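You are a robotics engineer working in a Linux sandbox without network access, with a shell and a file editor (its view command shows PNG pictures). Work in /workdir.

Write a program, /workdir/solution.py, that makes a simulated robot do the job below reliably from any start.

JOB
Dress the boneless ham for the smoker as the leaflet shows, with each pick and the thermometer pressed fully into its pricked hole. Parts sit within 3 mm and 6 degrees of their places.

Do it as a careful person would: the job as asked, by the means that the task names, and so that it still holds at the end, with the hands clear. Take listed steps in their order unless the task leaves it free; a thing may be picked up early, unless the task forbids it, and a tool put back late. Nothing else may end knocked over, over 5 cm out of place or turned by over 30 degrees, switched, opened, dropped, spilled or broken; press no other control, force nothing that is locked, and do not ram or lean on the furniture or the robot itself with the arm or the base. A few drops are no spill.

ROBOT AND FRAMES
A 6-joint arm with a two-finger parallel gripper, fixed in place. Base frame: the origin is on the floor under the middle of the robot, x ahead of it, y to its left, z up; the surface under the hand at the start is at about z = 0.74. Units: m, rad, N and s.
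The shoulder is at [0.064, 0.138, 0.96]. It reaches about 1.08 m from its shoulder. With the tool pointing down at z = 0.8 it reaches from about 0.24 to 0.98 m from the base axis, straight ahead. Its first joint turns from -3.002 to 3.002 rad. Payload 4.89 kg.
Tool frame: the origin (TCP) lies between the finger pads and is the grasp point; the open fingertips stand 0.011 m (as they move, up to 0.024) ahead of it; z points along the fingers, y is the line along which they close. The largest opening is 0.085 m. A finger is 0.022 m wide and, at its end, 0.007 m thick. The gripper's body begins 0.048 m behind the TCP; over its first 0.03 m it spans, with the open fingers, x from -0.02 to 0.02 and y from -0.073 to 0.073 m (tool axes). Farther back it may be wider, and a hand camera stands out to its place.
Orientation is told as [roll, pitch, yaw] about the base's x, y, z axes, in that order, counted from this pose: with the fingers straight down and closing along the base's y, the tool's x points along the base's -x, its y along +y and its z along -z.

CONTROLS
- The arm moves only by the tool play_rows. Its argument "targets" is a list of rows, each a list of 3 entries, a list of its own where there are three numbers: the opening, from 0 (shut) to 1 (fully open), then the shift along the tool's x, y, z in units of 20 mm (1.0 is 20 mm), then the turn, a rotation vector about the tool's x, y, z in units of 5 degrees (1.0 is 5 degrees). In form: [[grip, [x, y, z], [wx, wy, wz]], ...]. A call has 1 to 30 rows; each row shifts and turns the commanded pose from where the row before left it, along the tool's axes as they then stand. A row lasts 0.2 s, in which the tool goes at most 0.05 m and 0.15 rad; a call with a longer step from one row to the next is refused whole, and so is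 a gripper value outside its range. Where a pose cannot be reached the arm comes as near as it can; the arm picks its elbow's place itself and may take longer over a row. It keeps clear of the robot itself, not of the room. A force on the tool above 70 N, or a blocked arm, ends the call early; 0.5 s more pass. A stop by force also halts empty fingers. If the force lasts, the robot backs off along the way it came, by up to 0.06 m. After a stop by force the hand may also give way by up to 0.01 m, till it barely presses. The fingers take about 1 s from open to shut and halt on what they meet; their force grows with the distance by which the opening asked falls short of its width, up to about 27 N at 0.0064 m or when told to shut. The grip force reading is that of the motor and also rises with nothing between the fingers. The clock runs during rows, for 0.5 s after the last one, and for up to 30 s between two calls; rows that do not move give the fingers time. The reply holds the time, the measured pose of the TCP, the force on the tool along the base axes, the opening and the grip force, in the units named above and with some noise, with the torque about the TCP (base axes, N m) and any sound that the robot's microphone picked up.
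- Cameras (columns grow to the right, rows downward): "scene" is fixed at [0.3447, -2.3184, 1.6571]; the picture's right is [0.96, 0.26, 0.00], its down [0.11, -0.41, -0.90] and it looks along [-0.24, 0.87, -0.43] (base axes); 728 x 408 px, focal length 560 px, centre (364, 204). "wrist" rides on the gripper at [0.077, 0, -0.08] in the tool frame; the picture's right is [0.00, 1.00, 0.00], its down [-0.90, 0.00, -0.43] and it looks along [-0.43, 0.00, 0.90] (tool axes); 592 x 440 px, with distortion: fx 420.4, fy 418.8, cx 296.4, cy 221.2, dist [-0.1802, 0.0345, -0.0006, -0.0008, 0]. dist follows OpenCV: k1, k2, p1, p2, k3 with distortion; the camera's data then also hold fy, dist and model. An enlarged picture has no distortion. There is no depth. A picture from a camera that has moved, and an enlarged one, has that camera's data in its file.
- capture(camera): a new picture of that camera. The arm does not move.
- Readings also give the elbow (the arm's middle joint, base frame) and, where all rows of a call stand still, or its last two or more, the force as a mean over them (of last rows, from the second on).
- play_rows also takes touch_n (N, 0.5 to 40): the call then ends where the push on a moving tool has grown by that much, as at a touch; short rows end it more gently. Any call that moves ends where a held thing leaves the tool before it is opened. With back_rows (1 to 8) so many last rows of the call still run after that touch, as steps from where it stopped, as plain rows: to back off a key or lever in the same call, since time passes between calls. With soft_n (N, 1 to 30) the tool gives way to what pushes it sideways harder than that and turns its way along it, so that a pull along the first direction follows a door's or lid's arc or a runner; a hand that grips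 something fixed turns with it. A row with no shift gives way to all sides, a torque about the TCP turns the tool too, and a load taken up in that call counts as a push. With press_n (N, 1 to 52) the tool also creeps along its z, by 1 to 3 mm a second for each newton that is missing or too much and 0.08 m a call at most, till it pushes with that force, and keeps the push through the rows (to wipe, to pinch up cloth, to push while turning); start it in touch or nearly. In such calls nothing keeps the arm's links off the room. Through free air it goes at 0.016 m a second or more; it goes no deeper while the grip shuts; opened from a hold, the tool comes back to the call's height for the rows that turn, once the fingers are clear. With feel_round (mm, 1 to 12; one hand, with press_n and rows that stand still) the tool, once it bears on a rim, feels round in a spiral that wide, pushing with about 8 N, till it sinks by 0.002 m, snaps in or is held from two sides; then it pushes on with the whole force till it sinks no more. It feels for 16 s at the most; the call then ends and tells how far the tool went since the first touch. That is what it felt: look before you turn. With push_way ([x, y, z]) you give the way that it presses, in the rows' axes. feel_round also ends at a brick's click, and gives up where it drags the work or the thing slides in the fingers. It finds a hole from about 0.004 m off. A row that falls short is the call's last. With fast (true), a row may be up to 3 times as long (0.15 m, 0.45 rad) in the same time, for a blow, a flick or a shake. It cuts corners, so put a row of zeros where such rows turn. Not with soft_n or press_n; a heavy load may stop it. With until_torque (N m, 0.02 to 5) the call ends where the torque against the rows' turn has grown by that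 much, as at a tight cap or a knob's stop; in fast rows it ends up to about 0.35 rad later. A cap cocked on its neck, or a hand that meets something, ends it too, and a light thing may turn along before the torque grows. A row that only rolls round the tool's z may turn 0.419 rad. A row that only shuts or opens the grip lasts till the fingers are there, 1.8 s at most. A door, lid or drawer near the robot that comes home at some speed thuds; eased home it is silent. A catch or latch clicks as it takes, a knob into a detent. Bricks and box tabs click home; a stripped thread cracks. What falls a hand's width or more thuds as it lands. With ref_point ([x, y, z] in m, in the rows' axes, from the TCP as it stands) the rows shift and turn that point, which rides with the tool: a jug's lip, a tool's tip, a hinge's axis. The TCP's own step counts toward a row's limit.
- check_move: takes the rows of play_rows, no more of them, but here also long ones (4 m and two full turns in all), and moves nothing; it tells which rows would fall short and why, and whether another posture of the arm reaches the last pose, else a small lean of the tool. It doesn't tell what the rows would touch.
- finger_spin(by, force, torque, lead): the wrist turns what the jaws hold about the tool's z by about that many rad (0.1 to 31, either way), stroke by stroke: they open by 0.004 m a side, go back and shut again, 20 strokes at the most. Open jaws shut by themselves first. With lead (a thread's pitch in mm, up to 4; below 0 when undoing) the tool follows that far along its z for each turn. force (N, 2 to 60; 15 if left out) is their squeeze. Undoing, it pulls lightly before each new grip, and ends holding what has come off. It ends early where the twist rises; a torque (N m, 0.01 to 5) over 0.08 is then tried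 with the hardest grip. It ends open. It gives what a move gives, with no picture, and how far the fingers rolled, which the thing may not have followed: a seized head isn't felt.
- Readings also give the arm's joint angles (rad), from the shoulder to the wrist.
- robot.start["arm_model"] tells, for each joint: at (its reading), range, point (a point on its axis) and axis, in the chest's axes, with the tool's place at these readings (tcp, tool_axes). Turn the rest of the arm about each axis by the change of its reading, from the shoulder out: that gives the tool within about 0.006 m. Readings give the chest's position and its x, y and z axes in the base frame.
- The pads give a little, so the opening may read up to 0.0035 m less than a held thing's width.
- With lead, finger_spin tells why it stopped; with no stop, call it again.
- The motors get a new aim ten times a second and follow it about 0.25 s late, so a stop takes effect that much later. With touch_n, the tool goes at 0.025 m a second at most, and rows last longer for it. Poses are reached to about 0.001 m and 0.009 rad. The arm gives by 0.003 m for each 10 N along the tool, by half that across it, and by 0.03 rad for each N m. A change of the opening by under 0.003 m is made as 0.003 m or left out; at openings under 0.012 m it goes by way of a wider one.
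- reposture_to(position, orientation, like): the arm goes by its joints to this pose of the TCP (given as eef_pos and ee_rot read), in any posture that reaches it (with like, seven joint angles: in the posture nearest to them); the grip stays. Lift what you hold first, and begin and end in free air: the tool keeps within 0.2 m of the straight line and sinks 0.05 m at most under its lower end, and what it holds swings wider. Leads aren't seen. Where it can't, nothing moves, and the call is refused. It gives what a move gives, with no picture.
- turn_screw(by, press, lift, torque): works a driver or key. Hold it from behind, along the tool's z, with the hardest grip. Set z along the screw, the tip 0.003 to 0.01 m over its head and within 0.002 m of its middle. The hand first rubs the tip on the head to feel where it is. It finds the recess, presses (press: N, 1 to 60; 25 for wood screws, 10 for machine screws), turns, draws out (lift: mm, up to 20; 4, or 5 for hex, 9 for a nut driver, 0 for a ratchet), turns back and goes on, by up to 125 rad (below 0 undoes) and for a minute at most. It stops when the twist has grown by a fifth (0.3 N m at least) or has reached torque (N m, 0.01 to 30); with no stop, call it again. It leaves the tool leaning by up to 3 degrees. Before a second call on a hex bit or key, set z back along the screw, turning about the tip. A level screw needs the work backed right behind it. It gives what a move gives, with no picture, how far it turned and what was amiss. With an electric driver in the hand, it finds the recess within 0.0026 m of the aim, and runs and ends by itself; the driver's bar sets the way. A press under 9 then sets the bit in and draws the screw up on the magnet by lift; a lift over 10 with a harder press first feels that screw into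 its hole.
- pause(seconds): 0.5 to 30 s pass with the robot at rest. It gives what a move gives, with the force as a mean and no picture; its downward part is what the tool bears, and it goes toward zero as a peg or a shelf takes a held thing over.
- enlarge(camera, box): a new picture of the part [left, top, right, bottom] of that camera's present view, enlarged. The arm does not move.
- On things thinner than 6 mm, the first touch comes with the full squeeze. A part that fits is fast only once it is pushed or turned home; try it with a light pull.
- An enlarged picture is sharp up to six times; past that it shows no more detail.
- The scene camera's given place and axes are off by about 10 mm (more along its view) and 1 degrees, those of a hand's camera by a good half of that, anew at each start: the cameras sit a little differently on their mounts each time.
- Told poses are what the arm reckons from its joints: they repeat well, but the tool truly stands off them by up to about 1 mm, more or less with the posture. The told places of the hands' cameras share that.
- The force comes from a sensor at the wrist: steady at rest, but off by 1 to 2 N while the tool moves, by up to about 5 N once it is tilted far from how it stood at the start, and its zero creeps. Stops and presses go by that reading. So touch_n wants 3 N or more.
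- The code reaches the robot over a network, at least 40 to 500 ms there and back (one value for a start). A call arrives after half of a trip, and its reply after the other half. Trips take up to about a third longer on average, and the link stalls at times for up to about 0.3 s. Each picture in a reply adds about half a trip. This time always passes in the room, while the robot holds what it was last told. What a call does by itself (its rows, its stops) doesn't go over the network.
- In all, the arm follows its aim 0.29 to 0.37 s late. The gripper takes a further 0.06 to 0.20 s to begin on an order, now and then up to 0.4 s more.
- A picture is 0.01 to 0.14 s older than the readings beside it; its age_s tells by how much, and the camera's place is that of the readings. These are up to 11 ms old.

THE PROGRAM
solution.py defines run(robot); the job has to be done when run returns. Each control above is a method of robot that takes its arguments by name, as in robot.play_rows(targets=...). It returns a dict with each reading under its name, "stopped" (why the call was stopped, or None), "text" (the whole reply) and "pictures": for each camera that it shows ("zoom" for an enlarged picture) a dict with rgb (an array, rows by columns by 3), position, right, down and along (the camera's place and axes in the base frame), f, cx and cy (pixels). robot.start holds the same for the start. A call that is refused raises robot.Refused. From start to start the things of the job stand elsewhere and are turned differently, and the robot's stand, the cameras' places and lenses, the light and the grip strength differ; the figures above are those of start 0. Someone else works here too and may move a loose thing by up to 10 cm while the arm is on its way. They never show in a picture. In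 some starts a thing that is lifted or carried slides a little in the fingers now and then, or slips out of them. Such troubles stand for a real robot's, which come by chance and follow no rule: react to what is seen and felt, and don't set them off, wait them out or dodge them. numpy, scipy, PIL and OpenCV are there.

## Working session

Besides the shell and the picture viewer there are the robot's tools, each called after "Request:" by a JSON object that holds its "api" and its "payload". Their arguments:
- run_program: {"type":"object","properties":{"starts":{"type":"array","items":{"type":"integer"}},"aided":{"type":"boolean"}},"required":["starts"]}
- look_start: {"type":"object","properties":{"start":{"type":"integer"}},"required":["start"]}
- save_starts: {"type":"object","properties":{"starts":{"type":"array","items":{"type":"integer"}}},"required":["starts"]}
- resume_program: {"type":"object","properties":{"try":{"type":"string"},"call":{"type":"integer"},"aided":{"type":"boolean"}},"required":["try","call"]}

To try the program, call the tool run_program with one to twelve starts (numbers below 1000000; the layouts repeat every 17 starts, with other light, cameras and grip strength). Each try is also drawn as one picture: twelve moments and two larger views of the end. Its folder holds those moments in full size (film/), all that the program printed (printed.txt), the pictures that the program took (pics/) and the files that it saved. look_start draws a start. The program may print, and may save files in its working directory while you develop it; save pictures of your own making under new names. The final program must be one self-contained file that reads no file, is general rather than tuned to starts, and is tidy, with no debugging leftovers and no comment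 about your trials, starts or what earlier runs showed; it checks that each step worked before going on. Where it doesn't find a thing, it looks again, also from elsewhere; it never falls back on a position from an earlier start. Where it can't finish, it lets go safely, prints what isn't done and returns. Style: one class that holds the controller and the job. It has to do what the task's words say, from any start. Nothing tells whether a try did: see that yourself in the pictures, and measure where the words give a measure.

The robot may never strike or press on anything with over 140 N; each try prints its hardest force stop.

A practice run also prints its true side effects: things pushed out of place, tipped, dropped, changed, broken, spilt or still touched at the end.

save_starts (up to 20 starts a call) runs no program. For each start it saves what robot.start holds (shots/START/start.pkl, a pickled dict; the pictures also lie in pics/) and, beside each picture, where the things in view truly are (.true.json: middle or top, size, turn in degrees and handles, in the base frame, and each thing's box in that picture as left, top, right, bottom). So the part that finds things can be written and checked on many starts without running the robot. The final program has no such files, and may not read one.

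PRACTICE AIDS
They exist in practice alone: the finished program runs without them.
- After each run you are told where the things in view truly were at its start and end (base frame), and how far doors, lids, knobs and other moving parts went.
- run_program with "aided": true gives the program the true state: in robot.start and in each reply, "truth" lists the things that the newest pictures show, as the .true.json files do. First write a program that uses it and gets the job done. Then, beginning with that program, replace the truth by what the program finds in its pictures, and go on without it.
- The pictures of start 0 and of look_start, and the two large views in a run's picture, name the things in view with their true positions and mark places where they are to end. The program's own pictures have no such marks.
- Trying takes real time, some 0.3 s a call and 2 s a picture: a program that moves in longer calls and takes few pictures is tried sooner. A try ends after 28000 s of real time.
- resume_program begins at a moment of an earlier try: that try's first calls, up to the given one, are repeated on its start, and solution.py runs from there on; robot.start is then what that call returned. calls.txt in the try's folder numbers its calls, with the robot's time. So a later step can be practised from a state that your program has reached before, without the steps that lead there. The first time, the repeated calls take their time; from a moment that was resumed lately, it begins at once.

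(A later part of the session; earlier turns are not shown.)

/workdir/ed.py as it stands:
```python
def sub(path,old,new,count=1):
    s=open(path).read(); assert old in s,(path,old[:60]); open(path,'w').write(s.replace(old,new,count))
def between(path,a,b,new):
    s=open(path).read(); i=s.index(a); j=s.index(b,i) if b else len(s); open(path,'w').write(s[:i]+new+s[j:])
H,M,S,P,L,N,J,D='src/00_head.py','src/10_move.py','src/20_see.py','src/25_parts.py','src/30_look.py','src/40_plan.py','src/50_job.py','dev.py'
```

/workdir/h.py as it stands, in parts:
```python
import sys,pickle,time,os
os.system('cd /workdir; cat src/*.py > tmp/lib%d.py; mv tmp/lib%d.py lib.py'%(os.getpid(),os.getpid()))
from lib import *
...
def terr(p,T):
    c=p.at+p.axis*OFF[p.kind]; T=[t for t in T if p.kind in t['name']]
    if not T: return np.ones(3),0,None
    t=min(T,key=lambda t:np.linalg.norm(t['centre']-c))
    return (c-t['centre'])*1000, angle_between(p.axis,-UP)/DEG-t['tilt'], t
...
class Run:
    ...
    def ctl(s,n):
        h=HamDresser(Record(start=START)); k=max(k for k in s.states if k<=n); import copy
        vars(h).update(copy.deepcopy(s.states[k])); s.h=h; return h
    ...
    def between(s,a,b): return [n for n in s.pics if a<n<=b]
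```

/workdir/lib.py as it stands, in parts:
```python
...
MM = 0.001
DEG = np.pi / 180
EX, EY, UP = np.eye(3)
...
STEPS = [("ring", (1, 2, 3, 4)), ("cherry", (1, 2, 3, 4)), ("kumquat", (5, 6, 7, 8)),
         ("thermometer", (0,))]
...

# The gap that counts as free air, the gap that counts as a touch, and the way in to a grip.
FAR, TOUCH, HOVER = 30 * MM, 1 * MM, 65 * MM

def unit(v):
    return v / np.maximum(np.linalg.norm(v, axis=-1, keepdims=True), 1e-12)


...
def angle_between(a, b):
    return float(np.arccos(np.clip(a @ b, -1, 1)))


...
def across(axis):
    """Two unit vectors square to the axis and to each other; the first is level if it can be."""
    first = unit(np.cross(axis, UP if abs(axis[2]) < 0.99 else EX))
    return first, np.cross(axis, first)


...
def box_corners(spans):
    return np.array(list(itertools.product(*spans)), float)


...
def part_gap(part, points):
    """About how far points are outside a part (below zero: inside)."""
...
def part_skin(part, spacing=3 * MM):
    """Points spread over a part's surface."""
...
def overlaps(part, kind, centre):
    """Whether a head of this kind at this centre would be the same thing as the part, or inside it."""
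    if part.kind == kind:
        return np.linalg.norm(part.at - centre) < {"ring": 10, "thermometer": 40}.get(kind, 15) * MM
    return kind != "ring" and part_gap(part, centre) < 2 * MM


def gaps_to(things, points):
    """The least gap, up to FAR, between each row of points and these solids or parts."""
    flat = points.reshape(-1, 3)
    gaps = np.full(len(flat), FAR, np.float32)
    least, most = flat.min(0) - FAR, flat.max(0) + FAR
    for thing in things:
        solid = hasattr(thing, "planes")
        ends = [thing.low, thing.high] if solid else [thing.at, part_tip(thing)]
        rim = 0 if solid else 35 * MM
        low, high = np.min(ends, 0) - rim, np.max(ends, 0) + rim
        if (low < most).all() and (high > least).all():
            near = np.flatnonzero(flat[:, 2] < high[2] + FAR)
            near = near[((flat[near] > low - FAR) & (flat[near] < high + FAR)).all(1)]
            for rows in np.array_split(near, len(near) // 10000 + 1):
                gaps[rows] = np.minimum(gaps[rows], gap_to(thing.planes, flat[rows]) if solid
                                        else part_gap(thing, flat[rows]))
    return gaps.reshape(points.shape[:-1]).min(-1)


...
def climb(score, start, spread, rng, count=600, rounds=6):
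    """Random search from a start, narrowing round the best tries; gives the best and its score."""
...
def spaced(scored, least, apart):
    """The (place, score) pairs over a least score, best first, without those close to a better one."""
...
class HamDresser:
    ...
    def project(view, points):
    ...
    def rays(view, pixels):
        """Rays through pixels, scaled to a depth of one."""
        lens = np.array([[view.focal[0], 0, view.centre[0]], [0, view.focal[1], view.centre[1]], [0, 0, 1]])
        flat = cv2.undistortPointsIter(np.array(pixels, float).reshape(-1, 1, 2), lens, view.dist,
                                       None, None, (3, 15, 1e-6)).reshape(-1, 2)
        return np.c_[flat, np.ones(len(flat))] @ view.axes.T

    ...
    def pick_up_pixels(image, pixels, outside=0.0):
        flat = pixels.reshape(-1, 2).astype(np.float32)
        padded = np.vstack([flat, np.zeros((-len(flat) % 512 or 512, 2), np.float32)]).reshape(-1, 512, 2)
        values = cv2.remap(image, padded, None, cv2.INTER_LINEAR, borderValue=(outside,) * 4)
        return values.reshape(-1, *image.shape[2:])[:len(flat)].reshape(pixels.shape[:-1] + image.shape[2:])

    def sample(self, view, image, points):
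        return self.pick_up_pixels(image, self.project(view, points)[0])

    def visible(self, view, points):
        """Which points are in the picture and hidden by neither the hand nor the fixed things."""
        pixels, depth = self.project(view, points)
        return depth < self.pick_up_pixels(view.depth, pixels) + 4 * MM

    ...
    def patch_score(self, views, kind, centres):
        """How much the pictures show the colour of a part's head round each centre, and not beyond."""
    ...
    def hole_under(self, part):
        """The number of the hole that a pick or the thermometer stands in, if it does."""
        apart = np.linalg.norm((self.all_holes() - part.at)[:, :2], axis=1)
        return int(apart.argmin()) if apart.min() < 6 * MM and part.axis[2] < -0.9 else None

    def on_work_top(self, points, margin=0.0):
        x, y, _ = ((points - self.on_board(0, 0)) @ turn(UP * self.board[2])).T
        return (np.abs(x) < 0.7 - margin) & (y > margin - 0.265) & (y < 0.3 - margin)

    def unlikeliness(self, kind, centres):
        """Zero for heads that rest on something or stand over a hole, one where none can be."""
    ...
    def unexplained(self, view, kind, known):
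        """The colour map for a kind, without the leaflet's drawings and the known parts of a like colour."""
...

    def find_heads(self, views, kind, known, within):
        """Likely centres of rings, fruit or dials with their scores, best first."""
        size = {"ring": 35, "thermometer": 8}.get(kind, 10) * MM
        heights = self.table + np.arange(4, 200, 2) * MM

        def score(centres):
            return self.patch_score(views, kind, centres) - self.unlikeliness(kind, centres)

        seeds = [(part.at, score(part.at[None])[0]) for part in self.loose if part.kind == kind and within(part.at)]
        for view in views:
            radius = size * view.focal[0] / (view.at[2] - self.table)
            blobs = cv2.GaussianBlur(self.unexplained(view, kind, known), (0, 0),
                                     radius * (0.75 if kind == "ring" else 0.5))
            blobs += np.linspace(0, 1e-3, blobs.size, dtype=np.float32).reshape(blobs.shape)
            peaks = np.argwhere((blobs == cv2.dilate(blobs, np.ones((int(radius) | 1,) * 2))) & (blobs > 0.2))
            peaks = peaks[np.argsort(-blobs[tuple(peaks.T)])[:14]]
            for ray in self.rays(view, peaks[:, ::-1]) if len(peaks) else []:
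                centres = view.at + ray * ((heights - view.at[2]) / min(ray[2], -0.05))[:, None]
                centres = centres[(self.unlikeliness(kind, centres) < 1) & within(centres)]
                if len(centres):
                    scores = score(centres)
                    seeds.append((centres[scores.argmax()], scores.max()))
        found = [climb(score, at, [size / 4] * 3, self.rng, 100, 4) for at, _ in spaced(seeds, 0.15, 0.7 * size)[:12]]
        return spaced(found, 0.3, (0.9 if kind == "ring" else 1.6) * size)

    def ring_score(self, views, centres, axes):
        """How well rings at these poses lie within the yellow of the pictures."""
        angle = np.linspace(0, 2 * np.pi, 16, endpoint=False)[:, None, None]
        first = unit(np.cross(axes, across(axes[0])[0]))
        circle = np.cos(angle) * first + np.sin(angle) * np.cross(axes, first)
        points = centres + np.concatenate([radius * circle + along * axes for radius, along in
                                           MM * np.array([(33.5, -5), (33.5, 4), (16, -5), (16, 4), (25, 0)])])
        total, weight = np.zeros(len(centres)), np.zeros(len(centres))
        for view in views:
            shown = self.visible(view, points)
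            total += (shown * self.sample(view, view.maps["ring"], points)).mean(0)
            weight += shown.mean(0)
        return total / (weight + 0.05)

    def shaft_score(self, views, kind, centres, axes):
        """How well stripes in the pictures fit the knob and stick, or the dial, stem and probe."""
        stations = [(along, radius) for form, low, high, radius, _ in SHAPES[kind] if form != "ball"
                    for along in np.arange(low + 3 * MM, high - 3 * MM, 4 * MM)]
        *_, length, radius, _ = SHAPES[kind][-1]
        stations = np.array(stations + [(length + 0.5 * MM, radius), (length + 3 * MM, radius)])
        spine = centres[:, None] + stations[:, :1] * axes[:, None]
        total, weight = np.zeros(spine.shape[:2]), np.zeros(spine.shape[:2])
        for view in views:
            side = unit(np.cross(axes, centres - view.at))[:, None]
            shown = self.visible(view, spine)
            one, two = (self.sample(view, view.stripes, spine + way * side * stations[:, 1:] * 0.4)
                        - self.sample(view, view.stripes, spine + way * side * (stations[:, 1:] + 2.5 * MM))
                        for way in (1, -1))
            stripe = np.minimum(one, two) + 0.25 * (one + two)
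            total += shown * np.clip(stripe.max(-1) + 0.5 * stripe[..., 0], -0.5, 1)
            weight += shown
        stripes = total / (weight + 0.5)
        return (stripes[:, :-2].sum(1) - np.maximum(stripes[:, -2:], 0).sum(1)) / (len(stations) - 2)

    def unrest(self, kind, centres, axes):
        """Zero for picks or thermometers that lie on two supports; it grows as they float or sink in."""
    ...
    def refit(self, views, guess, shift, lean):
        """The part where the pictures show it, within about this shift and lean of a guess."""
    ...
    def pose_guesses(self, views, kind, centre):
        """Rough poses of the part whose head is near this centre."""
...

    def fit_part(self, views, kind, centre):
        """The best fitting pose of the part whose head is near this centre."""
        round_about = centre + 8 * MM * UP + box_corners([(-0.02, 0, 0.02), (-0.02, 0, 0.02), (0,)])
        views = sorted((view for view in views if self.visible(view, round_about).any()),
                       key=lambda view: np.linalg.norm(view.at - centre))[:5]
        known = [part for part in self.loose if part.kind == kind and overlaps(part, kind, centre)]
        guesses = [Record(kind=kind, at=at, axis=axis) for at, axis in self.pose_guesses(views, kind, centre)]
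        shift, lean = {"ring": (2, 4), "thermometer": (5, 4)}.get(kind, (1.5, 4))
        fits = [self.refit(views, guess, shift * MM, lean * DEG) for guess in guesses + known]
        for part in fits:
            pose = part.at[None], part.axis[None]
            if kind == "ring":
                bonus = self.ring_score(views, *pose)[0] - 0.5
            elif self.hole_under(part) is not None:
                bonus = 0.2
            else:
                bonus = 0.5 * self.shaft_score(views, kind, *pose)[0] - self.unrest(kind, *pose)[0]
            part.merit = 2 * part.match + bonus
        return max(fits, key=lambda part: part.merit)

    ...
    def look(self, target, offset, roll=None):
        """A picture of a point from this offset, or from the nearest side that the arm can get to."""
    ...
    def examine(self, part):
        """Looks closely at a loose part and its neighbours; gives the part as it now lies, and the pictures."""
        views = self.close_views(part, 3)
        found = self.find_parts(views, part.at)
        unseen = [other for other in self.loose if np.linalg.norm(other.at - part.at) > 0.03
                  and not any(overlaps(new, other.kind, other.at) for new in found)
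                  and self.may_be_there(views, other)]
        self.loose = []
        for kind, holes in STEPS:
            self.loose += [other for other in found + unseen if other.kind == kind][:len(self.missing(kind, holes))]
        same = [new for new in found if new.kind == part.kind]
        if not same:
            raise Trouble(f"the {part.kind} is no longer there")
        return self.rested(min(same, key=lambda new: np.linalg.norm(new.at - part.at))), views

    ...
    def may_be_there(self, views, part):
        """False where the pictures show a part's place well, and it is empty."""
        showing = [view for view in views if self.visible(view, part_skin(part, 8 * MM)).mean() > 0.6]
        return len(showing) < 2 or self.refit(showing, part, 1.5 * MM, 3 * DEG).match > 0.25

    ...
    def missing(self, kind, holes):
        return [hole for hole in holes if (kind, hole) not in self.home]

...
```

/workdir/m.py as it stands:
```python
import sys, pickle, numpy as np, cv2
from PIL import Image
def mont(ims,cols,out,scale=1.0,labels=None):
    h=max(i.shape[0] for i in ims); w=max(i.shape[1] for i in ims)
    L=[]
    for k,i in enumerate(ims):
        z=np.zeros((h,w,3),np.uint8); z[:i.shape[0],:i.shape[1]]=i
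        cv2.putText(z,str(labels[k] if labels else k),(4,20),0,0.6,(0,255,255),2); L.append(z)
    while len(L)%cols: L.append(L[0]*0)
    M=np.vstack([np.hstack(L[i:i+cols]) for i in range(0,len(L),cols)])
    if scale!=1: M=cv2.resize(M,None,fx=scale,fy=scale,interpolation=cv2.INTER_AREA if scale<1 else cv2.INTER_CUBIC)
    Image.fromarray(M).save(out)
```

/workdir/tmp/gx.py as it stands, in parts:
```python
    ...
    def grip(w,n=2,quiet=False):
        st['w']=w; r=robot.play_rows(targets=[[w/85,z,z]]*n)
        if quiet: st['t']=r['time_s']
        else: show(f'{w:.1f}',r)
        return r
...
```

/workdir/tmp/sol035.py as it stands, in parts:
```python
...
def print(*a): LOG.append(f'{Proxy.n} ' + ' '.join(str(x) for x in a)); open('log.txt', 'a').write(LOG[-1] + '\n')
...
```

```bash
cd /workdir && cat > tmp/e.py <<'E'
import sys; sys.path.insert(0,'/workdir')
from ed import *
between(P,'    def ring_score(','    def shaft_score(','''    def ring_score(self, views, centres, axes, images=None):
        """How well rings at these poses lie within the yellow of the pictures."""
        angle = np.linspace(0, 2 * np.pi, 16, endpoint=False)[:, None, None]
        first = unit(np.cross(axes, across(axes[0])[0]))
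        circle = np.cos(angle) * first + np.sin(angle) * np.cross(axes, first)
        points = centres + np.concatenate([radius * circle + along * axes for radius, along in
                                           MM * np.array([(33.5, -5), (33.5, 4), (16, -5), (16, 4), (25, 0)])])
        total, weight = np.zeros(len(centres)), np.zeros(len(centres))
        for view, image in zip(views, images or [view.maps["ring"] for view in views]):
            pixels, depth = self.project(view, points)
            shown = depth < self.pick_up_pixels(view.depth, pixels) + 4 * MM
            total += (shown * self.pick_up_pixels(image, pixels)).mean(0)
            weight += shown.mean(0)
        return total / (weight + 0.05)

''')
between(P,'    def fit_part(',None,'''    def nearest_views(self, views, centre):
        round_about = centre + 8 * MM * UP + box_corners([(-0.02, 0, 0.02), (-0.02, 0, 0.02), (0,)])
        return sorted((view for view in views if self.visible(view, round_about).any()),
                      key=lambda view: np.linalg.norm(view.at - centre))[:5]

    def best_fit(self, views, kind, guesses):
        """The best fitting pose that a part comes to from these guesses, with its merit."""
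        shift, lean = {"ring": (2, 4), "thermometer": (5, 4)}.get(kind, (1.5, 4))
        fits = [self.refit(views, Record(kind=kind, at=at, axis=axis), shift * MM, lean * DEG) for at, axis in guesses]
        for part in fits:
            pose = part.at[None], part.axis[None]
            if kind == "ring":
                part.axis = part.axis if part.axis[2] < 0 else -part.axis
                bonus = self.ring_score(views, *pose)[0] - 0.5
            elif self.hole_under(part) is not None:
                bonus = 0.2
            else:
                bonus = 0.5 * self.shaft_score(views, kind, *pose)[0] - self.unrest(kind, *pose)[0]
            part.merit = 2 * part.match + bonus
        return max(fits, key=lambda part: part.merit)

    def fit_part(self, views, kind, centre):
        """The best fitting pose of the part whose head is near this centre."""
        views = self.nearest_views(views, centre)
        known = [(part.at, part.axis) for part in self.loose if part.kind == kind and overlaps(part, kind, centre)]
        return self.best_fit(views, kind, self.pose_guesses(views, kind, centre) + known)

    def yellow_spots(self, views, known, within):
        """Places with yellow that the known rings do not explain, best first."""
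        images = [cv2.GaussianBlur(self.unexplained(view, "ring", known), (0, 0),
                                   7 * MM * view.focal[0] / (view.at[2] - self.table)) for view in views]
        seeds = []
        for view, image in zip(views, images):
            for centres in self.sight_lines(view, image, 35 * MM, 0.4):
                centres = centres[self.on_work_top(centres) & within(centres) & (gaps_to(self.solids.values(), centres[:, None]) > 0)]
                if len(centres):
                    shown = np.array([self.visible(other, centres) for other in views])
                    values = np.array([self.sample(*pair, centres) for pair in zip(views, images)])
                    scores = (shown * values).sum(0) / (shown.sum(0) + 0.5)
                    seeds.append((centres[scores.argmax()], scores.max()))
        return [at for at, _ in spaced(seeds, 0.3, 35 * MM)[:6]]

    def fit_fallen_ring(self, views, known, spot):
        """The ring, lying at any slope or standing on edge, that takes in this yellow spot; None if there is none."""
        views = self.nearest_views(views, spot)
        images = [0.7 * view.maps["ring"] + 0.3 * self.unexplained(view, "ring", known) for view in views]

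        def score(x):
            return self.ring_score(views, x[:, :3], unit(x[:, 3:]), images)

        poses = np.c_[spot + 15 * MM * self.rng.standard_normal((2500, 3)), unit(self.rng.standard_normal((2500, 3)))]
        tries = [climb(score, x, [5 * MM] * 3 + [0.2] * 3, self.rng, 150, 5) for x in poses[np.argsort(-score(poses))[:6]]]
        guesses = [(x[:3], unit(x[3:])) for x, _ in spaced(tries, 0.62, 0.03)[:3]]
        guesses += [(part.at, part.axis) for part in self.loose if part.kind == "ring" and np.linalg.norm(part.at - spot) < 0.04
                    and not any(clashing(part, other) for other in known)]
        return self.best_fit(views, "ring", guesses) if guesses else None

    def find_parts(self, views, middle=None):
        """The parts that these pictures show, near this middle or anywhere, and that are not yet home."""
        def within(centres):
            return middle is None or np.linalg.norm(centres - middle, axis=-1) < NEARBY

        def credible(least):
            kept = []
            for part in sorted(fits, key=lambda fit: -fit.merit):
                if part.merit > least and not any(clashing(part, other) for other in known + kept):
                    kept.append(part)
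            return kept

        parts = []
        for kind, holes in STEPS:
            wanted, known, fits = len(self.missing(kind, holes)), [*self.home.values(), *parts], []
            for at, score in self.find_heads(views, kind, known, within) if wanted else []:
                if len(credible(1.6)) < wanted and not any(overlaps(other, kind, at) for other in known + credible(1.6)):
                    fits.append(self.fit_part(views, kind, at))
                    fits[-1].merit += 0.5 * score
            if kind == "ring" and len(credible(1.6)) < wanted:
                for spot in self.yellow_spots(views, known + credible(1.6), within):
                    if len(credible(1.6)) < wanted:
                        fits += filter(None, [self.fit_fallen_ring(views, known + credible(1.6), spot)])
            parts += credible(1.05)[:wanted]
        return parts
''')
between(P,'    def find_heads(','    def ring_score(','''    def sight_lines(self, view, image, apart, least):
        """Points along the rays through the peaks of a blurred map, which lie about this far apart."""
        image = image + np.linspace(0, 1e-3, image.size, dtype=np.float32).reshape(image.shape)
        reach = int(apart * view.focal[0] / (view.at[2] - self.table)) | 1
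        peaks = np.argwhere((image == cv2.dilate(image, np.ones((reach, reach)))) & (image > least))
        peaks = peaks[np.argsort(-image[tuple(peaks.T)])[:14]]
        heights = self.table + np.arange(4, 200, 2)[:, None] * MM
        return [view.at + ray * (heights - view.at[2]) / min(ray[2], -0.05)
                for ray in (self.rays(view, peaks[:, ::-1]) if len(peaks) else [])]

    def find_heads(self, views, kind, known, within):
        """Likely centres of rings, fruit or dials with their scores, best first."""
        size = {"ring": 35, "thermometer": 8}.get(kind, 10) * MM

        def score(centres):
            return self.patch_score(views, kind, centres) - self.unlikeliness(kind, centres)

        seeds = [(part.at, score(part.at[None])[0]) for part in self.loose if part.kind == kind and within(part.at)]
        for view in views:
            blur = (0.75 if kind == "ring" else 0.5) * size * view.focal[0] / (view.at[2] - self.table)
            blobs = cv2.GaussianBlur(self.unexplained(view, kind, known), (0, 0), blur)
            for centres in self.sight_lines(view, blobs, size, 0.2):
                centres = centres[(self.unlikeliness(kind, centres) < 1) & within(centres)]
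                if len(centres):
                    scores = score(centres)
                    seeds.append((centres[scores.argmax()], scores.max()))
        found = [climb(score, at, [size / 4] * 3, self.rng, 100, 4) for at, _ in spaced(seeds, 0.15, 0.7 * size)[:12]]
        return spaced(found, 0.3, (0.9 if kind == "ring" else 1.6) * size)

''')
sub(H,'''def gaps_to(things, points):''','''def clashing(part, other):
    """Whether two parts that were found would take up the same room."""
    if part.kind == other.kind == "ring":
        return part_gap(other, part_skin(part, 6 * MM)).min() < -4.5 * MM or overlaps(other, "ring", part.at)
    return overlaps(other, part.kind, part.at)


def gaps_to(things, points):''')
sub(H,'''# The gap that counts as free air, the gap that counts as a touch, and the way in to a grip.
FAR, TOUCH, HOVER = 30 * MM, 1 * MM, 65 * MM''','''# The gaps that count as free air and as a touch, the way in to a grip, and the range of a close look.
FAR, TOUCH, HOVER, NEARBY = 30 * MM, 1 * MM, 65 * MM, 140 * MM''')
sub(L,'''                  and not any(overlaps(new, other.kind, other.at) for new in found)
                  and self.may_be_there(views, other)]''','''                  and not any(clashing(other, new) for new in found)
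                  and (np.linalg.norm(other.at - part.at) > NEARBY or self.may_be_there(views, other))]''')
E
python3 tmp/e.py; export OMP_NUM_THREADS=1; cat > t37.py <<'E'
from h import *
r=Run('035_start29')
def go(st,a,b,mid=None,fresh=False):
    h=r.ctl(st); V=[r.view(n) for n in r.between(a,b)]
    if fresh: h.loose=[]
    t=time.process_time(); P=h.find_parts(V,None if mid is None else np.array(mid)); T=[t for v in V for t in v.truth]
    print(a,f'{time.process_time()-t:.0f}s',''.join(p.kind[0] for p in P),'|',' '.join(f"M{p.merit:.2f} m{p.match:.2f} {terr(p,T)[0]} tilt {angle_between(p.axis,-UP)/DEG:.0f}/{terr(p,T)[2]['tilt']};" for p in P if p.kind=='ring'))
go(57,39,57,fresh=True); go(93,93,99,[.286,.635,.758]); go(123,105,123,fresh=True)
for a in range(183,273,36): go(183,a,a+18)
go(291,291,297,[.315,.578,.787]); go(291,315,321,[.315,.578,.787],True); go(26,26,32,r.states[26]['loose'][0].at)
E
python3 t37.py
```

```text
39 26s rrrcccckkkkt | M2.18 m0.63 [-0.4 -0.  -0.8] tilt 2/0; M2.15 m0.62 [-0.3 -0.6 -0.2] tilt 1/0; M1.66 m0.42 [-0.2 -0.3 -0.4] tilt 0/0;
93 3s r | M1.70 m0.42 [-0.4 -0.5  0.3] tilt 2/0;
105 27s rrcccckkkkt | M1.72 m0.56 [-0.5 -0.3 -0.5] tilt 2/0; M1.23 m0.43 [ 0.7 -1.7 -1.8] tilt 89/90;
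183 24s rcccckkkkt | M1.38 m0.47 [ 0.5 -1.1 -0.7] tilt 90/90;
219 22s rcccckkkkt | M1.46 m0.52 [ 0.1 -0.6 -0.8] tilt 90/90;
255 28s rcccckkkkt | M1.37 m0.46 [ 0.3 -1.  -0.8] tilt 90/90;
291 4s r | M1.53 m0.53 [-0.2  0.2 -0.8] tilt 89/90;
315 4s r | M1.44 m0.49 [ 0.  -0.3 -1. ] tilt 90/90;
26 4s rrr | M2.07 m0.58 [-0.2 -0.4 -0.7] tilt 1/0; M1.85 m0.50 [-0.9 -0.6  0.2] tilt 2/0; M1.75 m0.63 [-0.4 -0.4 -0.4] tilt 1/0;
```

```bash
cd /workdir; wc -l src/*; cat t37.py; cat h.py
```

```text
   339 src/00_head.py
   207 src/10_move.py
   256 src/20_see.py
   341 src/25_parts.py
   187 src/30_look.py
   242 src/40_plan.py
   270 src/50_job.py
  1842 total
from h import *
r=Run('035_start29')
def go(st,a,b,mid=None,fresh=False):
    h=r.ctl(st); V=[r.view(n) for n in r.between(a,b)]
    if fresh: h.loose=[]
    t=time.process_time(); P=h.find_parts(V,None if mid is None else np.array(mid)); T=[t for v in V for t in v.truth]
    print(a,f'{time.process_time()-t:.0f}s',''.join(p.kind[0] for p in P),'|',' '.join(f"M{p.merit:.2f} m{p.match:.2f} {terr(p,T)[0]} tilt {angle_between(p.axis,-UP)/DEG:.0f}/{terr(p,T)[2]['tilt']};" for p in P if p.kind=='ring'))
go(57,39,57,fresh=True); go(93,93,99,[.286,.635,.758]); go(123,105,123,fresh=True)
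for a in range(183,273,36): go(183,a,a+18)
go(291,291,297,[.315,.578,.787]); go(291,315,321,[.315,.578,.787],True); go(26,26,32,r.states[26]['loose'][0].at)
import sys,pickle,time,os
os.system('cd /workdir; cat src/*.py > tmp/lib%d.py; mv tmp/lib%d.py lib.py'%(os.getpid(),os.getpid()))
from lib import *
from m import mont
np.set_printoptions(precision=1,suppress=True,linewidth=200)
START=pickle.load(open('shots/1/start.pkl','rb'))
def load(run,nc=13):
    L=pickle.load(open(f'runs/{run}/log.pkl','rb'))
    h=HamDresser(Record(start=START)); V=[]
    for e in L:
        h.at,h.axes,h.opening=e['p'],e['R'],(0.085 if e.get('w') is None else e['w']); V.append(h.make_view(e['pic']))
    h.find_ham(V[0]); h.calibrate(V[:nc]); [h.place_view(v) for v in V]; h.find_board(V[5:nc]); h.find_leaflet(V[5:nc]); h.model_fixed_things(); h.find_wood(V[5:nc])
    for v in V: h.prepare(v)
    return h,L,V
OFF={'ring':0,'cherry':.01,'kumquat':.01,'thermometer':.047}
def terr(p,T):
    c=p.at+p.axis*OFF[p.kind]; T=[t for t in T if p.kind in t['name']]
    if not T: return np.ones(3),0,None
    t=min(T,key=lambda t:np.linalg.norm(t['centre']-c))
    return (c-t['centre'])*1000, angle_between(p.axis,-UP)/DEG-t['tilt'], t
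def draw(h,view,parts,centre=None,half=70,scale=3):
    im=cv2.resize(view.keep.astype(np.uint8),None,fx=scale,fy=scale,interpolation=cv2.INTER_CUBIC)
    for p,col in zip(parts,[(0,255,255),(255,0,255)]*19):
        P,_=part_outline(p,view.at)
        for u in (h.project(view,P)[0]+0.5)*scale: cv2.circle(im,(int(u[0]),int(u[1])),1 if scale>2 else 0,col,-1)
    if centre is None: return im
    u=h.project(view,centre)[0]*scale; x,y=int(u[0]),int(u[1]); r=int(half*scale)
    return im[max(y-r,0):max(y+r,1),max(x-r,0):max(x+r,1)]
from PIL import Image
class Run:
    def __init__(s,name):
        s.name=name; d=pickle.load(open(f'runs/{name}/log.pkl','rb')); s.pics={p['n']:p for p in d['pics']}; s.states=d['states']
        import glob; fs=sorted(glob.glob(f'runs/{name}/pics/*_wrist.png'),key=lambda f:int(f.split('/')[-1].split('_')[0]))[1:]; s.files=dict(zip(s.pics,fs))
    def ctl(s,n):
        h=HamDresser(Record(start=START)); k=max(k for k in s.states if k<=n); import copy
        vars(h).update(copy.deepcopy(s.states[k])); s.h=h; return h
    def rgb(s,n): return np.array(Image.open(s.files[n]).convert('RGB'))
    def view(s,n,h=None):
        h=h or s.h; e=s.pics[n]; keep=h.at,h.axes,h.opening
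        h.at,h.axes,h.opening=e['p'],e['R'],e['w']; v=h.prepare(h.make_view(dict(e["pic"],rgb=s.rgb(n)))); v.keep=s.rgb(n); h.at,h.axes,h.opening=keep
        v.truth=e['truth']; v.n=n; return v
    def between(s,a,b): return [n for n in s.pics if a<n<=b]
```

```bash
cd /workdir; cat src/25_parts.py
```

```text
    # ---------------------------------------------------------------- finding the parts

    def patch_score(self, views, kind, centres):
        """How much the pictures show the colour of a part's head round each centre, and not beyond."""
        inner, outer, hole = {"ring": (25, 45, 4), "cherry": (7.5, 16, None), "kumquat": (7, 19, None),
                              "thermometer": (4, 30, None)}[kind]
        angle = np.linspace(0, 2 * np.pi, 12, endpoint=False)[:, None]
        total, weight = np.zeros(len(centres)), np.zeros(len(centres))
        for view in views:
            one, two = (EX, EY) if hole else across(unit(centres.mean(0) - view.at))
            circle = (np.cos(angle) * one + np.sin(angle) * two) * MM
            shown = self.visible(view, centres[:, None] + inner * circle + 4 * MM * UP)
            inside = self.sample(view, view.maps[kind], centres[:, None] + inner * circle)
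            beyond = self.sample(view, view.maps[kind], centres[:, None] + outer * circle).mean(1)
            if hole:
                beyond = beyond + 0.5 * self.sample(view, view.maps[kind], centres[:, None] + hole * circle).mean(1)
            total += (inside * shown).sum(1) / 12 - 0.7 * beyond * shown.mean(1)
            weight += shown.mean(1)
        return total / (weight + 0.35)

    def all_holes(self):
        return np.vstack([self.holes, self.placed(self.board, RACK_HOLES)])

    def hole_under(self, part):
        """The number of the hole that a pick or the thermometer stands in, if it does."""
        apart = np.linalg.norm((self.all_holes() - part.at)[:, :2], axis=1)
        return int(apart.argmin()) if apart.min() < 6 * MM and part.axis[2] < -0.9 else None

    def on_work_top(self, points, margin=0.0):
        x, y, _ = ((points - self.on_board(0, 0)) @ turn(UP * self.board[2])).T
        return (np.abs(x) < 0.7 - margin) & (y > margin - 0.265) & (y < 0.3 - margin)

    def unlikeliness(self, kind, centres):
        """Zero for heads that rest on something or stand over a hole, one where none can be."""
        least, usual = {"ring": (2, 9), "thermometer": (5, 23)}.get(kind, (7, 12))
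        gap = np.min([gap_to(solid.planes, centres) for solid in self.solids.values()]
                     + [part_gap(part, centres) + 3 * MM for part in self.home.values()], 0) / MM
        floating = np.clip((gap - usual) * 0.015, 0, 0.4)
        if kind != "ring":
            floating *= np.linalg.norm(centres[:, None, :2] - self.all_holes()[:, :2], axis=-1).min(1) > 7 * MM
        return np.where(self.on_work_top(centres) & (gap > least) & (gap < usual + 60), floating, 1.0)

    def unexplained(self, view, kind, known):
        """The colour map for a kind, without the leaflet's drawings and the known parts of a like colour."""
        image = view.maps[kind] * view.off_leaflet
        for part in known:
            if part.kind == kind or (part.kind, kind) == ("ring", "kumquat"):
                outline = cv2.convexHull(self.project(view, part_skin(part, 8 * MM))[0].astype(np.int32))
                covered = cv2.fillConvexPoly(np.zeros_like(image), outline, 1 if part.kind == kind else 0.45)
                image = np.maximum(image - cv2.dilate(covered, np.ones((5, 5))), 0)
        return image

    def sight_lines(self, view, image, apart, least):
        """Points along the rays through the peaks of a blurred map, which lie about this far apart."""
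        image = image + np.linspace(0, 1e-3, image.size, dtype=np.float32).reshape(image.shape)
        reach = int(apart * view.focal[0] / (view.at[2] - self.table)) | 1
        peaks = np.argwhere((image == cv2.dilate(image, np.ones((reach, reach)))) & (image > least))
        peaks = peaks[np.argsort(-image[tuple(peaks.T)])[:14]]
        heights = self.table + np.arange(4, 200, 2)[:, None] * MM
        return [view.at + ray * (heights - view.at[2]) / min(ray[2], -0.05)
                for ray in (self.rays(view, peaks[:, ::-1]) if len(peaks) else [])]

    def find_heads(self, views, kind, known, within):
        """Likely centres of rings, fruit or dials with their scores, best first."""
        size = {"ring": 35, "thermometer": 8}.get(kind, 10) * MM

        def score(centres):
            return self.patch_score(views, kind, centres) - self.unlikeliness(kind, centres)

        seeds = [(part.at, score(part.at[None])[0]) for part in self.loose if part.kind == kind and within(part.at)]
        for view in views:
            blur = (0.75 if kind == "ring" else 0.5) * size * view.focal[0] / (view.at[2] - self.table)
            blobs = cv2.GaussianBlur(self.unexplained(view, kind, known), (0, 0), blur)
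            for centres in self.sight_lines(view, blobs, size, 0.2):
                centres = centres[(self.unlikeliness(kind, centres) < 1) & within(centres)]
                if len(centres):
                    scores = score(centres)
                    seeds.append((centres[scores.argmax()], scores.max()))
        found = [climb(score, at, [size / 4] * 3, self.rng, 100, 4) for at, _ in spaced(seeds, 0.15, 0.7 * size)[:12]]
        return spaced(found, 0.3, (0.9 if kind == "ring" else 1.6) * size)

    def ring_score(self, views, centres, axes, images=None):
        """How well rings at these poses lie within the yellow of the pictures."""
        angle = np.linspace(0, 2 * np.pi, 16, endpoint=False)[:, None, None]
        first = unit(np.cross(axes, across(axes[0])[0]))
        circle = np.cos(angle) * first + np.sin(angle) * np.cross(axes, first)
        points = centres + np.concatenate([radius * circle + along * axes for radius, along in
                                           MM * np.array([(33.5, -5), (33.5, 4), (16, -5), (16, 4), (25, 0)])])
        total, weight = np.zeros(len(centres)), np.zeros(len(centres))
        for view, image in zip(views, images or [view.maps["ring"] for view in views]):
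            pixels, depth = self.project(view, points)
            shown = depth < self.pick_up_pixels(view.depth, pixels) + 4 * MM
            total += (shown * self.pick_up_pixels(image, pixels)).mean(0)
            weight += shown.mean(0)
        return total / (weight + 0.05)

    def shaft_score(self, views, kind, centres, axes):
        """How well stripes in the pictures fit the knob and stick, or the dial, stem and probe."""
        stations = [(along, radius) for form, low, high, radius, _ in SHAPES[kind] if form != "ball"
                    for along in np.arange(low + 3 * MM, high - 3 * MM, 4 * MM)]
        *_, length, radius, _ = SHAPES[kind][-1]
        stations = np.array(stations + [(length + 0.5 * MM, radius), (length + 3 * MM, radius)])
        spine = centres[:, None] + stations[:, :1] * axes[:, None]
        total, weight = np.zeros(spine.shape[:2]), np.zeros(spine.shape[:2])
        for view in views:
            side = unit(np.cross(axes, centres - view.at))[:, None]
            shown = self.visible(view, spine)
            one, two = (self.sample(view, view.stripes, spine + way * side * stations[:, 1:] * 0.4)
                        - self.sample(view, view.stripes, spine + way * side * (stations[:, 1:] + 2.5 * MM))
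                        for way in (1, -1))
            stripe = np.minimum(one, two) + 0.25 * (one + two)
            total += shown * np.clip(stripe.max(-1) + 0.5 * stripe[..., 0], -0.5, 1)
            weight += shown
        stripes = total / (weight + 0.5)
        return (stripes[:, :-2].sum(1) - np.maximum(stripes[:, -2:], 0).sum(1)) / (len(stations) - 2)

    def unrest(self, kind, centres, axes):
        """Zero for picks or thermometers that lie on two supports; it grows as they float or sink in."""
        gaps = []
        for form, low, high, radius, _ in SHAPES[kind]:
            whole = form == "ball" or radius > 20 * MM
            along = np.zeros(1) if whole else np.linspace(low + 2 * MM, high - MM, 5)
            spine = centres[:, None] + along[:, None] * axes[:, None]
            gaps.append(gaps_to(self.obstacles(loose=False), spine) - radius)
        first, second, _ = np.sort(gaps, 0)
        return np.clip((np.maximum(-first, second) / MM - 3) * 0.04, 0, 0.6)

    def edge_scorer(self, views, part, freedom):
        """A function that tells how well the part's outline follows edges after small moves.

        Each row of the freedom is a shift and a turn; a move says how much of each is taken.
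        """
        outlines = []
        for view in views:
            points, normals = part_outline(part, view.at)
            shown = self.visible(view, points)
            points, normals = points[shown], normals[shown]
            motions = freedom[:, None, :3] + np.cross(freedom[:, None, 3:], points - part.at)
            pixels = self.project(view, points)[0]
            rates = (self.project(view, points + 0.01 * motions)[0] - pixels) / 0.01
            x, y = unit(self.project(view, points + MM * normals)[0] - pixels).T
            outlines.append([a.astype(np.float32) for a in (pixels.ravel(), rates.reshape(len(freedom), -1),
                                                            np.c_[x * x - y * y, 2 * x * y].ravel())])
        count = sum(len(pixels) for pixels, _, _ in outlines) / 2 + 30

        def score(moves, sharp=1):
            total = np.zeros(len(moves))
            for view, (pixels, rates, facing) in zip(views, outlines):
                if len(pixels):
                    spots = (pixels + moves.astype(np.float32) @ rates).reshape(len(moves), -1, 2)
                    total += cv2.remap(view.grain[sharp], spots, None, cv2.INTER_LINEAR).reshape(len(moves), -1) @ facing
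            return total / count

        return score

    def search_edges(self, views, guess, freedom):
        """The pose within this freedom of a guess in which the part's outline follows edges best."""
        def shifted(part, move):
            step = move @ freedom
            return Record(kind=part.kind, at=part.at + step[:3], axis=turn(step[3:]) @ part.axis)

        score, ones = self.edge_scorer(views, guess, freedom), np.ones(len(freedom))
        moves = self.rng.standard_normal((6000, len(ones))) * np.linspace(0, 1.5, 6000)[:, None] ** 0.5
        for spread in (0.35, 0.25, 0.15):
            best = moves[np.argsort(-score(moves, 0))[:100]]
            moves = np.vstack([best, np.repeat(best, 20, 0) + spread * self.rng.standard_normal((2000, len(ones)))])
        scores = score(moves, 0)
        top = np.argsort(-scores)[:200]
        found = []
        for move, _ in spaced(zip(moves[top], scores[top]), -1, 0.5)[:3]:
            part = shifted(guess, move)
            move, match = climb(self.edge_scorer(views, part, freedom), 0 * ones, 0.15 * ones, self.rng, 300, 5)
            found.append(shifted(part, move))
            found[-1].match = match
        return max(found, key=lambda part: part.match)

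    def refit(self, views, guess, shift, lean):
        """The part where the pictures show it, within about this shift and lean of a guess."""
        freedom = np.zeros((5, 6))
        freedom[:3, :3], freedom[3:, 3:] = shift * np.eye(3), lean * np.array(across(guess.axis))
        found = self.search_edges(views, guess, freedom)
        part = self.fit_edges(views, found, 1.2 * MM, 2 * MM)
        part.match = found.match
        return part

    def find_edges(self, view, part, span):
        """Points on a part's outline with their normals, and how far off and how clear the edge is at each."""
        points, normals = part_outline(part, view.at)
        shown = self.visible(view, points + span * normals) & self.visible(view, points - span * normals)
        points, normals = points[shown], normals[shown]
        pixel = self.project(view, part.at)[1] / view.focal[0]
        width = max(span, 2 * pixel)
        offsets = np.arange(-int(width / pixel * 2) - 1, int(width / pixel * 2) + 2) * pixel / 2
        colours = self.sample(view, view.edges, points[:, None] + offsets[:, None] * normals[:, None])
        slope = (np.linalg.norm(colours[:, 2:] - colours[:, :-2], axis=-1)
                 / (colours[..., 0].mean(1, keepdims=True) + 25))
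        peak = (slope[:, 1:-1] >= slope[:, :-2]) & (slope[:, 1:-1] >= slope[:, 2:])
        best = (peak * np.sqrt(slope[:, 1:-1]) * np.exp(-0.7 * (offsets[2:-2] / width) ** 2)).argmax(1)
        before, top, after = (slope[np.arange(len(best)), best + k] for k in range(3))
        fraction = np.clip((after - before) / (4 * top - 2 * after - 2 * before + 1e-9), -1, 1)
        return (points, normals, offsets[best + 2] + fraction * pixel / 2,
                np.clip(top / 0.06 - 0.3, 0, 1) * peak.any(1), np.full(len(points), pixel + 0.2 * MM))

    def fit_edges(self, views, guess, reach=3 * MM, slack=10 * MM, firm=None, jaws=None):
        """The part moved onto its edges in the pictures, with the share of them that fits as its quality.

        It is held firm along one direction if that is given, and may be squashed along the line of the jaws.
        """
        part = Record(kind=guess.kind, at=guess.at, axis=guess.axis, quality=0.0)
        prior = np.diag(np.array([slack] * 3 + [slack / 0.04] * 2 + [0.1]) ** -2.0)
        if firm is not None:
            prior[:3, :3] += np.outer(firm, firm) / (0.1 * MM) ** 2
        for span in np.r_[reach, reach, reach * 0.6, reach * 0.6, [1.0 * MM] * 3]:
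            found = [self.find_edges(view, part, span) for view in views]
            if sum(len(edges[0]) for edges in found) < 20:
                return part
            points, normals, misses, weights, noise = (np.concatenate(x) for x in zip(*found))
            first, second = across(part.axis)
            lever = np.cross(points - part.at, normals)
            squash = 0 * misses if jaws is None else ((points - part.at) @ jaws) * (normals @ jaws)
            rows, misses = np.c_[normals, lever @ first, lever @ second, squash] / noise[:, None], misses / noise
            back = np.cross(part.axis, guess.axis)
            pull = prior @ np.r_[guess.at - part.at, back @ first, back @ second, 0]
            step = np.zeros(6)
            for scale in span / MM * np.array([1.2, 0.7, 0.5]):
                trust = weights / (1 + ((misses - rows @ step) / scale) ** 2) ** 2
                step = np.linalg.solve(rows.T * trust @ rows + prior, rows.T * trust @ misses + pull)
            part.at, part.axis = part.at + step[:3], turn(step[3] * first + step[4] * second) @ part.axis
        part.quality = float(np.mean(weights * (np.abs(misses - rows @ step) < 0.8)))
        return part

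    def pose_guesses(self, views, kind, centre):
        """Rough poses of the part whose head is near this centre."""
        if kind == "ring":
            poses = [climb(lambda x: self.ring_score(views, x[:, :3], unit(np.c_[x[:, 3:], -np.ones(len(x))])),
                           [*centre, 0, 0], [4 * MM] * 3 + [lean] * 2, self.rng, 200)[0] for lean in (0.1, 0.6)]
            return [(centre, -UP)] + [(x[:3], unit(np.r_[x[3:], -1])) for x in poses]

        def score(x):
            axes = heading(x[:, 3], x[:, 4])
            return self.shaft_score(views, kind, x[:, :3], axes) - self.unrest(kind, x[:, :3], axes)

        slack, tries, count, rounds = (5 * MM, 4, 300, 6) if kind == "thermometer" else (MM, 2, 150, 3)
        yaw, dip, back = box_corners([np.arange(0, 360, 3) * DEG, np.arange(-33, 40, 6) * DEG,
                                      (0, 0.015, 0.03) if kind == "thermometer" else (0,)]).T
        poses = np.c_[centre - back[:, None] * heading(yaw, dip), yaw, dip]
        scores = score(poses)
        guesses = []
        for _ in range(tries):
            best = scores.argmax()
            x, _ = climb(score, poses[best], [slack] * 3 + [4 * DEG, 5 * DEG], self.rng, count, rounds)
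            guesses.append((x[:3] if kind == "thermometer" else centre, heading(*x[3:])))
            scores[(np.cos(yaw - yaw[best]) > 0.94) & (back == back[best])] = -1
        for hole in self.all_holes():
            if np.linalg.norm((centre - hole)[:2]) < 6 * MM + 2 * slack and centre[2] > hole[2]:
                guesses.append((np.r_[hole[:2], centre[2]], -UP))
        return guesses

    def nearest_views(self, views, centre):
        round_about = centre + 8 * MM * UP + box_corners([(-0.02, 0, 0.02), (-0.02, 0, 0.02), (0,)])
        return sorted((view for view in views if self.visible(view, round_about).any()),
                      key=lambda view: np.linalg.norm(view.at - centre))[:5]

    def best_fit(self, views, kind, guesses):
        """The best fitting pose that a part comes to from these guesses, with its merit."""
        shift, lean = {"ring": (2, 4), "thermometer": (5, 4)}.get(kind, (1.5, 4))
        fits = [self.refit(views, Record(kind=kind, at=at, axis=axis), shift * MM, lean * DEG) for at, axis in guesses]
        for part in fits:
            pose = part.at[None], part.axis[None]
            if kind == "ring":
                part.axis = part.axis if part.axis[2] < 0 else -part.axis
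                bonus = self.ring_score(views, *pose)[0] - 0.5
            elif self.hole_under(part) is not None:
                bonus = 0.2
            else:
                bonus = 0.5 * self.shaft_score(views, kind, *pose)[0] - self.unrest(kind, *pose)[0]
            part.merit = 2 * part.match + bonus
        return max(fits, key=lambda part: part.merit)

    def fit_part(self, views, kind, centre):
        """The best fitting pose of the part whose head is near this centre."""
        views = self.nearest_views(views, centre)
        known = [(part.at, part.axis) for part in self.loose if part.kind == kind and overlaps(part, kind, centre)]
        return self.best_fit(views, kind, self.pose_guesses(views, kind, centre) + known)

    def yellow_spots(self, views, known, within):
        """Places with yellow that the known rings do not explain, best first."""
        images = [cv2.GaussianBlur(self.unexplained(view, "ring", known), (0, 0),
                                   7 * MM * view.focal[0] / (view.at[2] - self.table)) for view in views]
        seeds = []
        for view, image in zip(views, images):
            for centres in self.sight_lines(view, image, 35 * MM, 0.4):
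                centres = centres[self.on_work_top(centres) & within(centres) & (gaps_to(self.solids.values(), centres[:, None]) > 0)]
                if len(centres):
                    shown = np.array([self.visible(other, centres) for other in views])
                    values = np.array([self.sample(*pair, centres) for pair in zip(views, images)])
                    scores = (shown * values).sum(0) / (shown.sum(0) + 0.5)
                    seeds.append((centres[scores.argmax()], scores.max()))
        return [at for at, _ in spaced(seeds, 0.3, 35 * MM)[:6]]

    def fit_fallen_ring(self, views, known, spot):
        """The ring, lying at any slope or standing on edge, that takes in this yellow spot; None if there is none."""
        views = self.nearest_views(views, spot)
        images = [0.7 * view.maps["ring"] + 0.3 * self.unexplained(view, "ring", known) for view in views]

        def score(x):
            return self.ring_score(views, x[:, :3], unit(x[:, 3:]), images)

        poses = np.c_[spot + 15 * MM * self.rng.standard_normal((2500, 3)), unit(self.rng.standard_normal((2500, 3)))]
        tries = [climb(score, x, [5 * MM] * 3 + [0.2] * 3, self.rng, 150, 5) for x in poses[np.argsort(-score(poses))[:6]]]
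        guesses = [(x[:3], unit(x[3:])) for x, _ in spaced(tries, 0.62, 0.03)[:3]]
        guesses += [(part.at, part.axis) for part in self.loose if part.kind == "ring" and np.linalg.norm(part.at - spot) < 0.04
                    and not any(clashing(part, other) for other in known)]
        return self.best_fit(views, "ring", guesses) if guesses else None

    def find_parts(self, views, middle=None):
        """The parts that these pictures show, near this middle or anywhere, and that are not yet home."""
        def within(centres):
            return middle is None or np.linalg.norm(centres - middle, axis=-1) < NEARBY

        def credible(least):
            kept = []
            for part in sorted(fits, key=lambda fit: -fit.merit):
                if part.merit > least and not any(clashing(part, other) for other in known + kept):
                    kept.append(part)
            return kept

        parts = []
        for kind, holes in STEPS:
            wanted, known, fits = len(self.missing(kind, holes)), [*self.home.values(), *parts], []
            for at, score in self.find_heads(views, kind, known, within) if wanted else []:
                if len(credible(1.6)) < wanted and not any(overlaps(other, kind, at) for other in known + credible(1.6)):
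                    fits.append(self.fit_part(views, kind, at))
                    fits[-1].merit += 0.5 * score
            if kind == "ring" and len(credible(1.6)) < wanted:
                for spot in self.yellow_spots(views, known + credible(1.6), within):
                    if len(credible(1.6)) < wanted:
                        fits += filter(None, [self.fit_fallen_ring(views, known + credible(1.6), spot)])
            parts += credible(1.05)[:wanted]
        return parts
```

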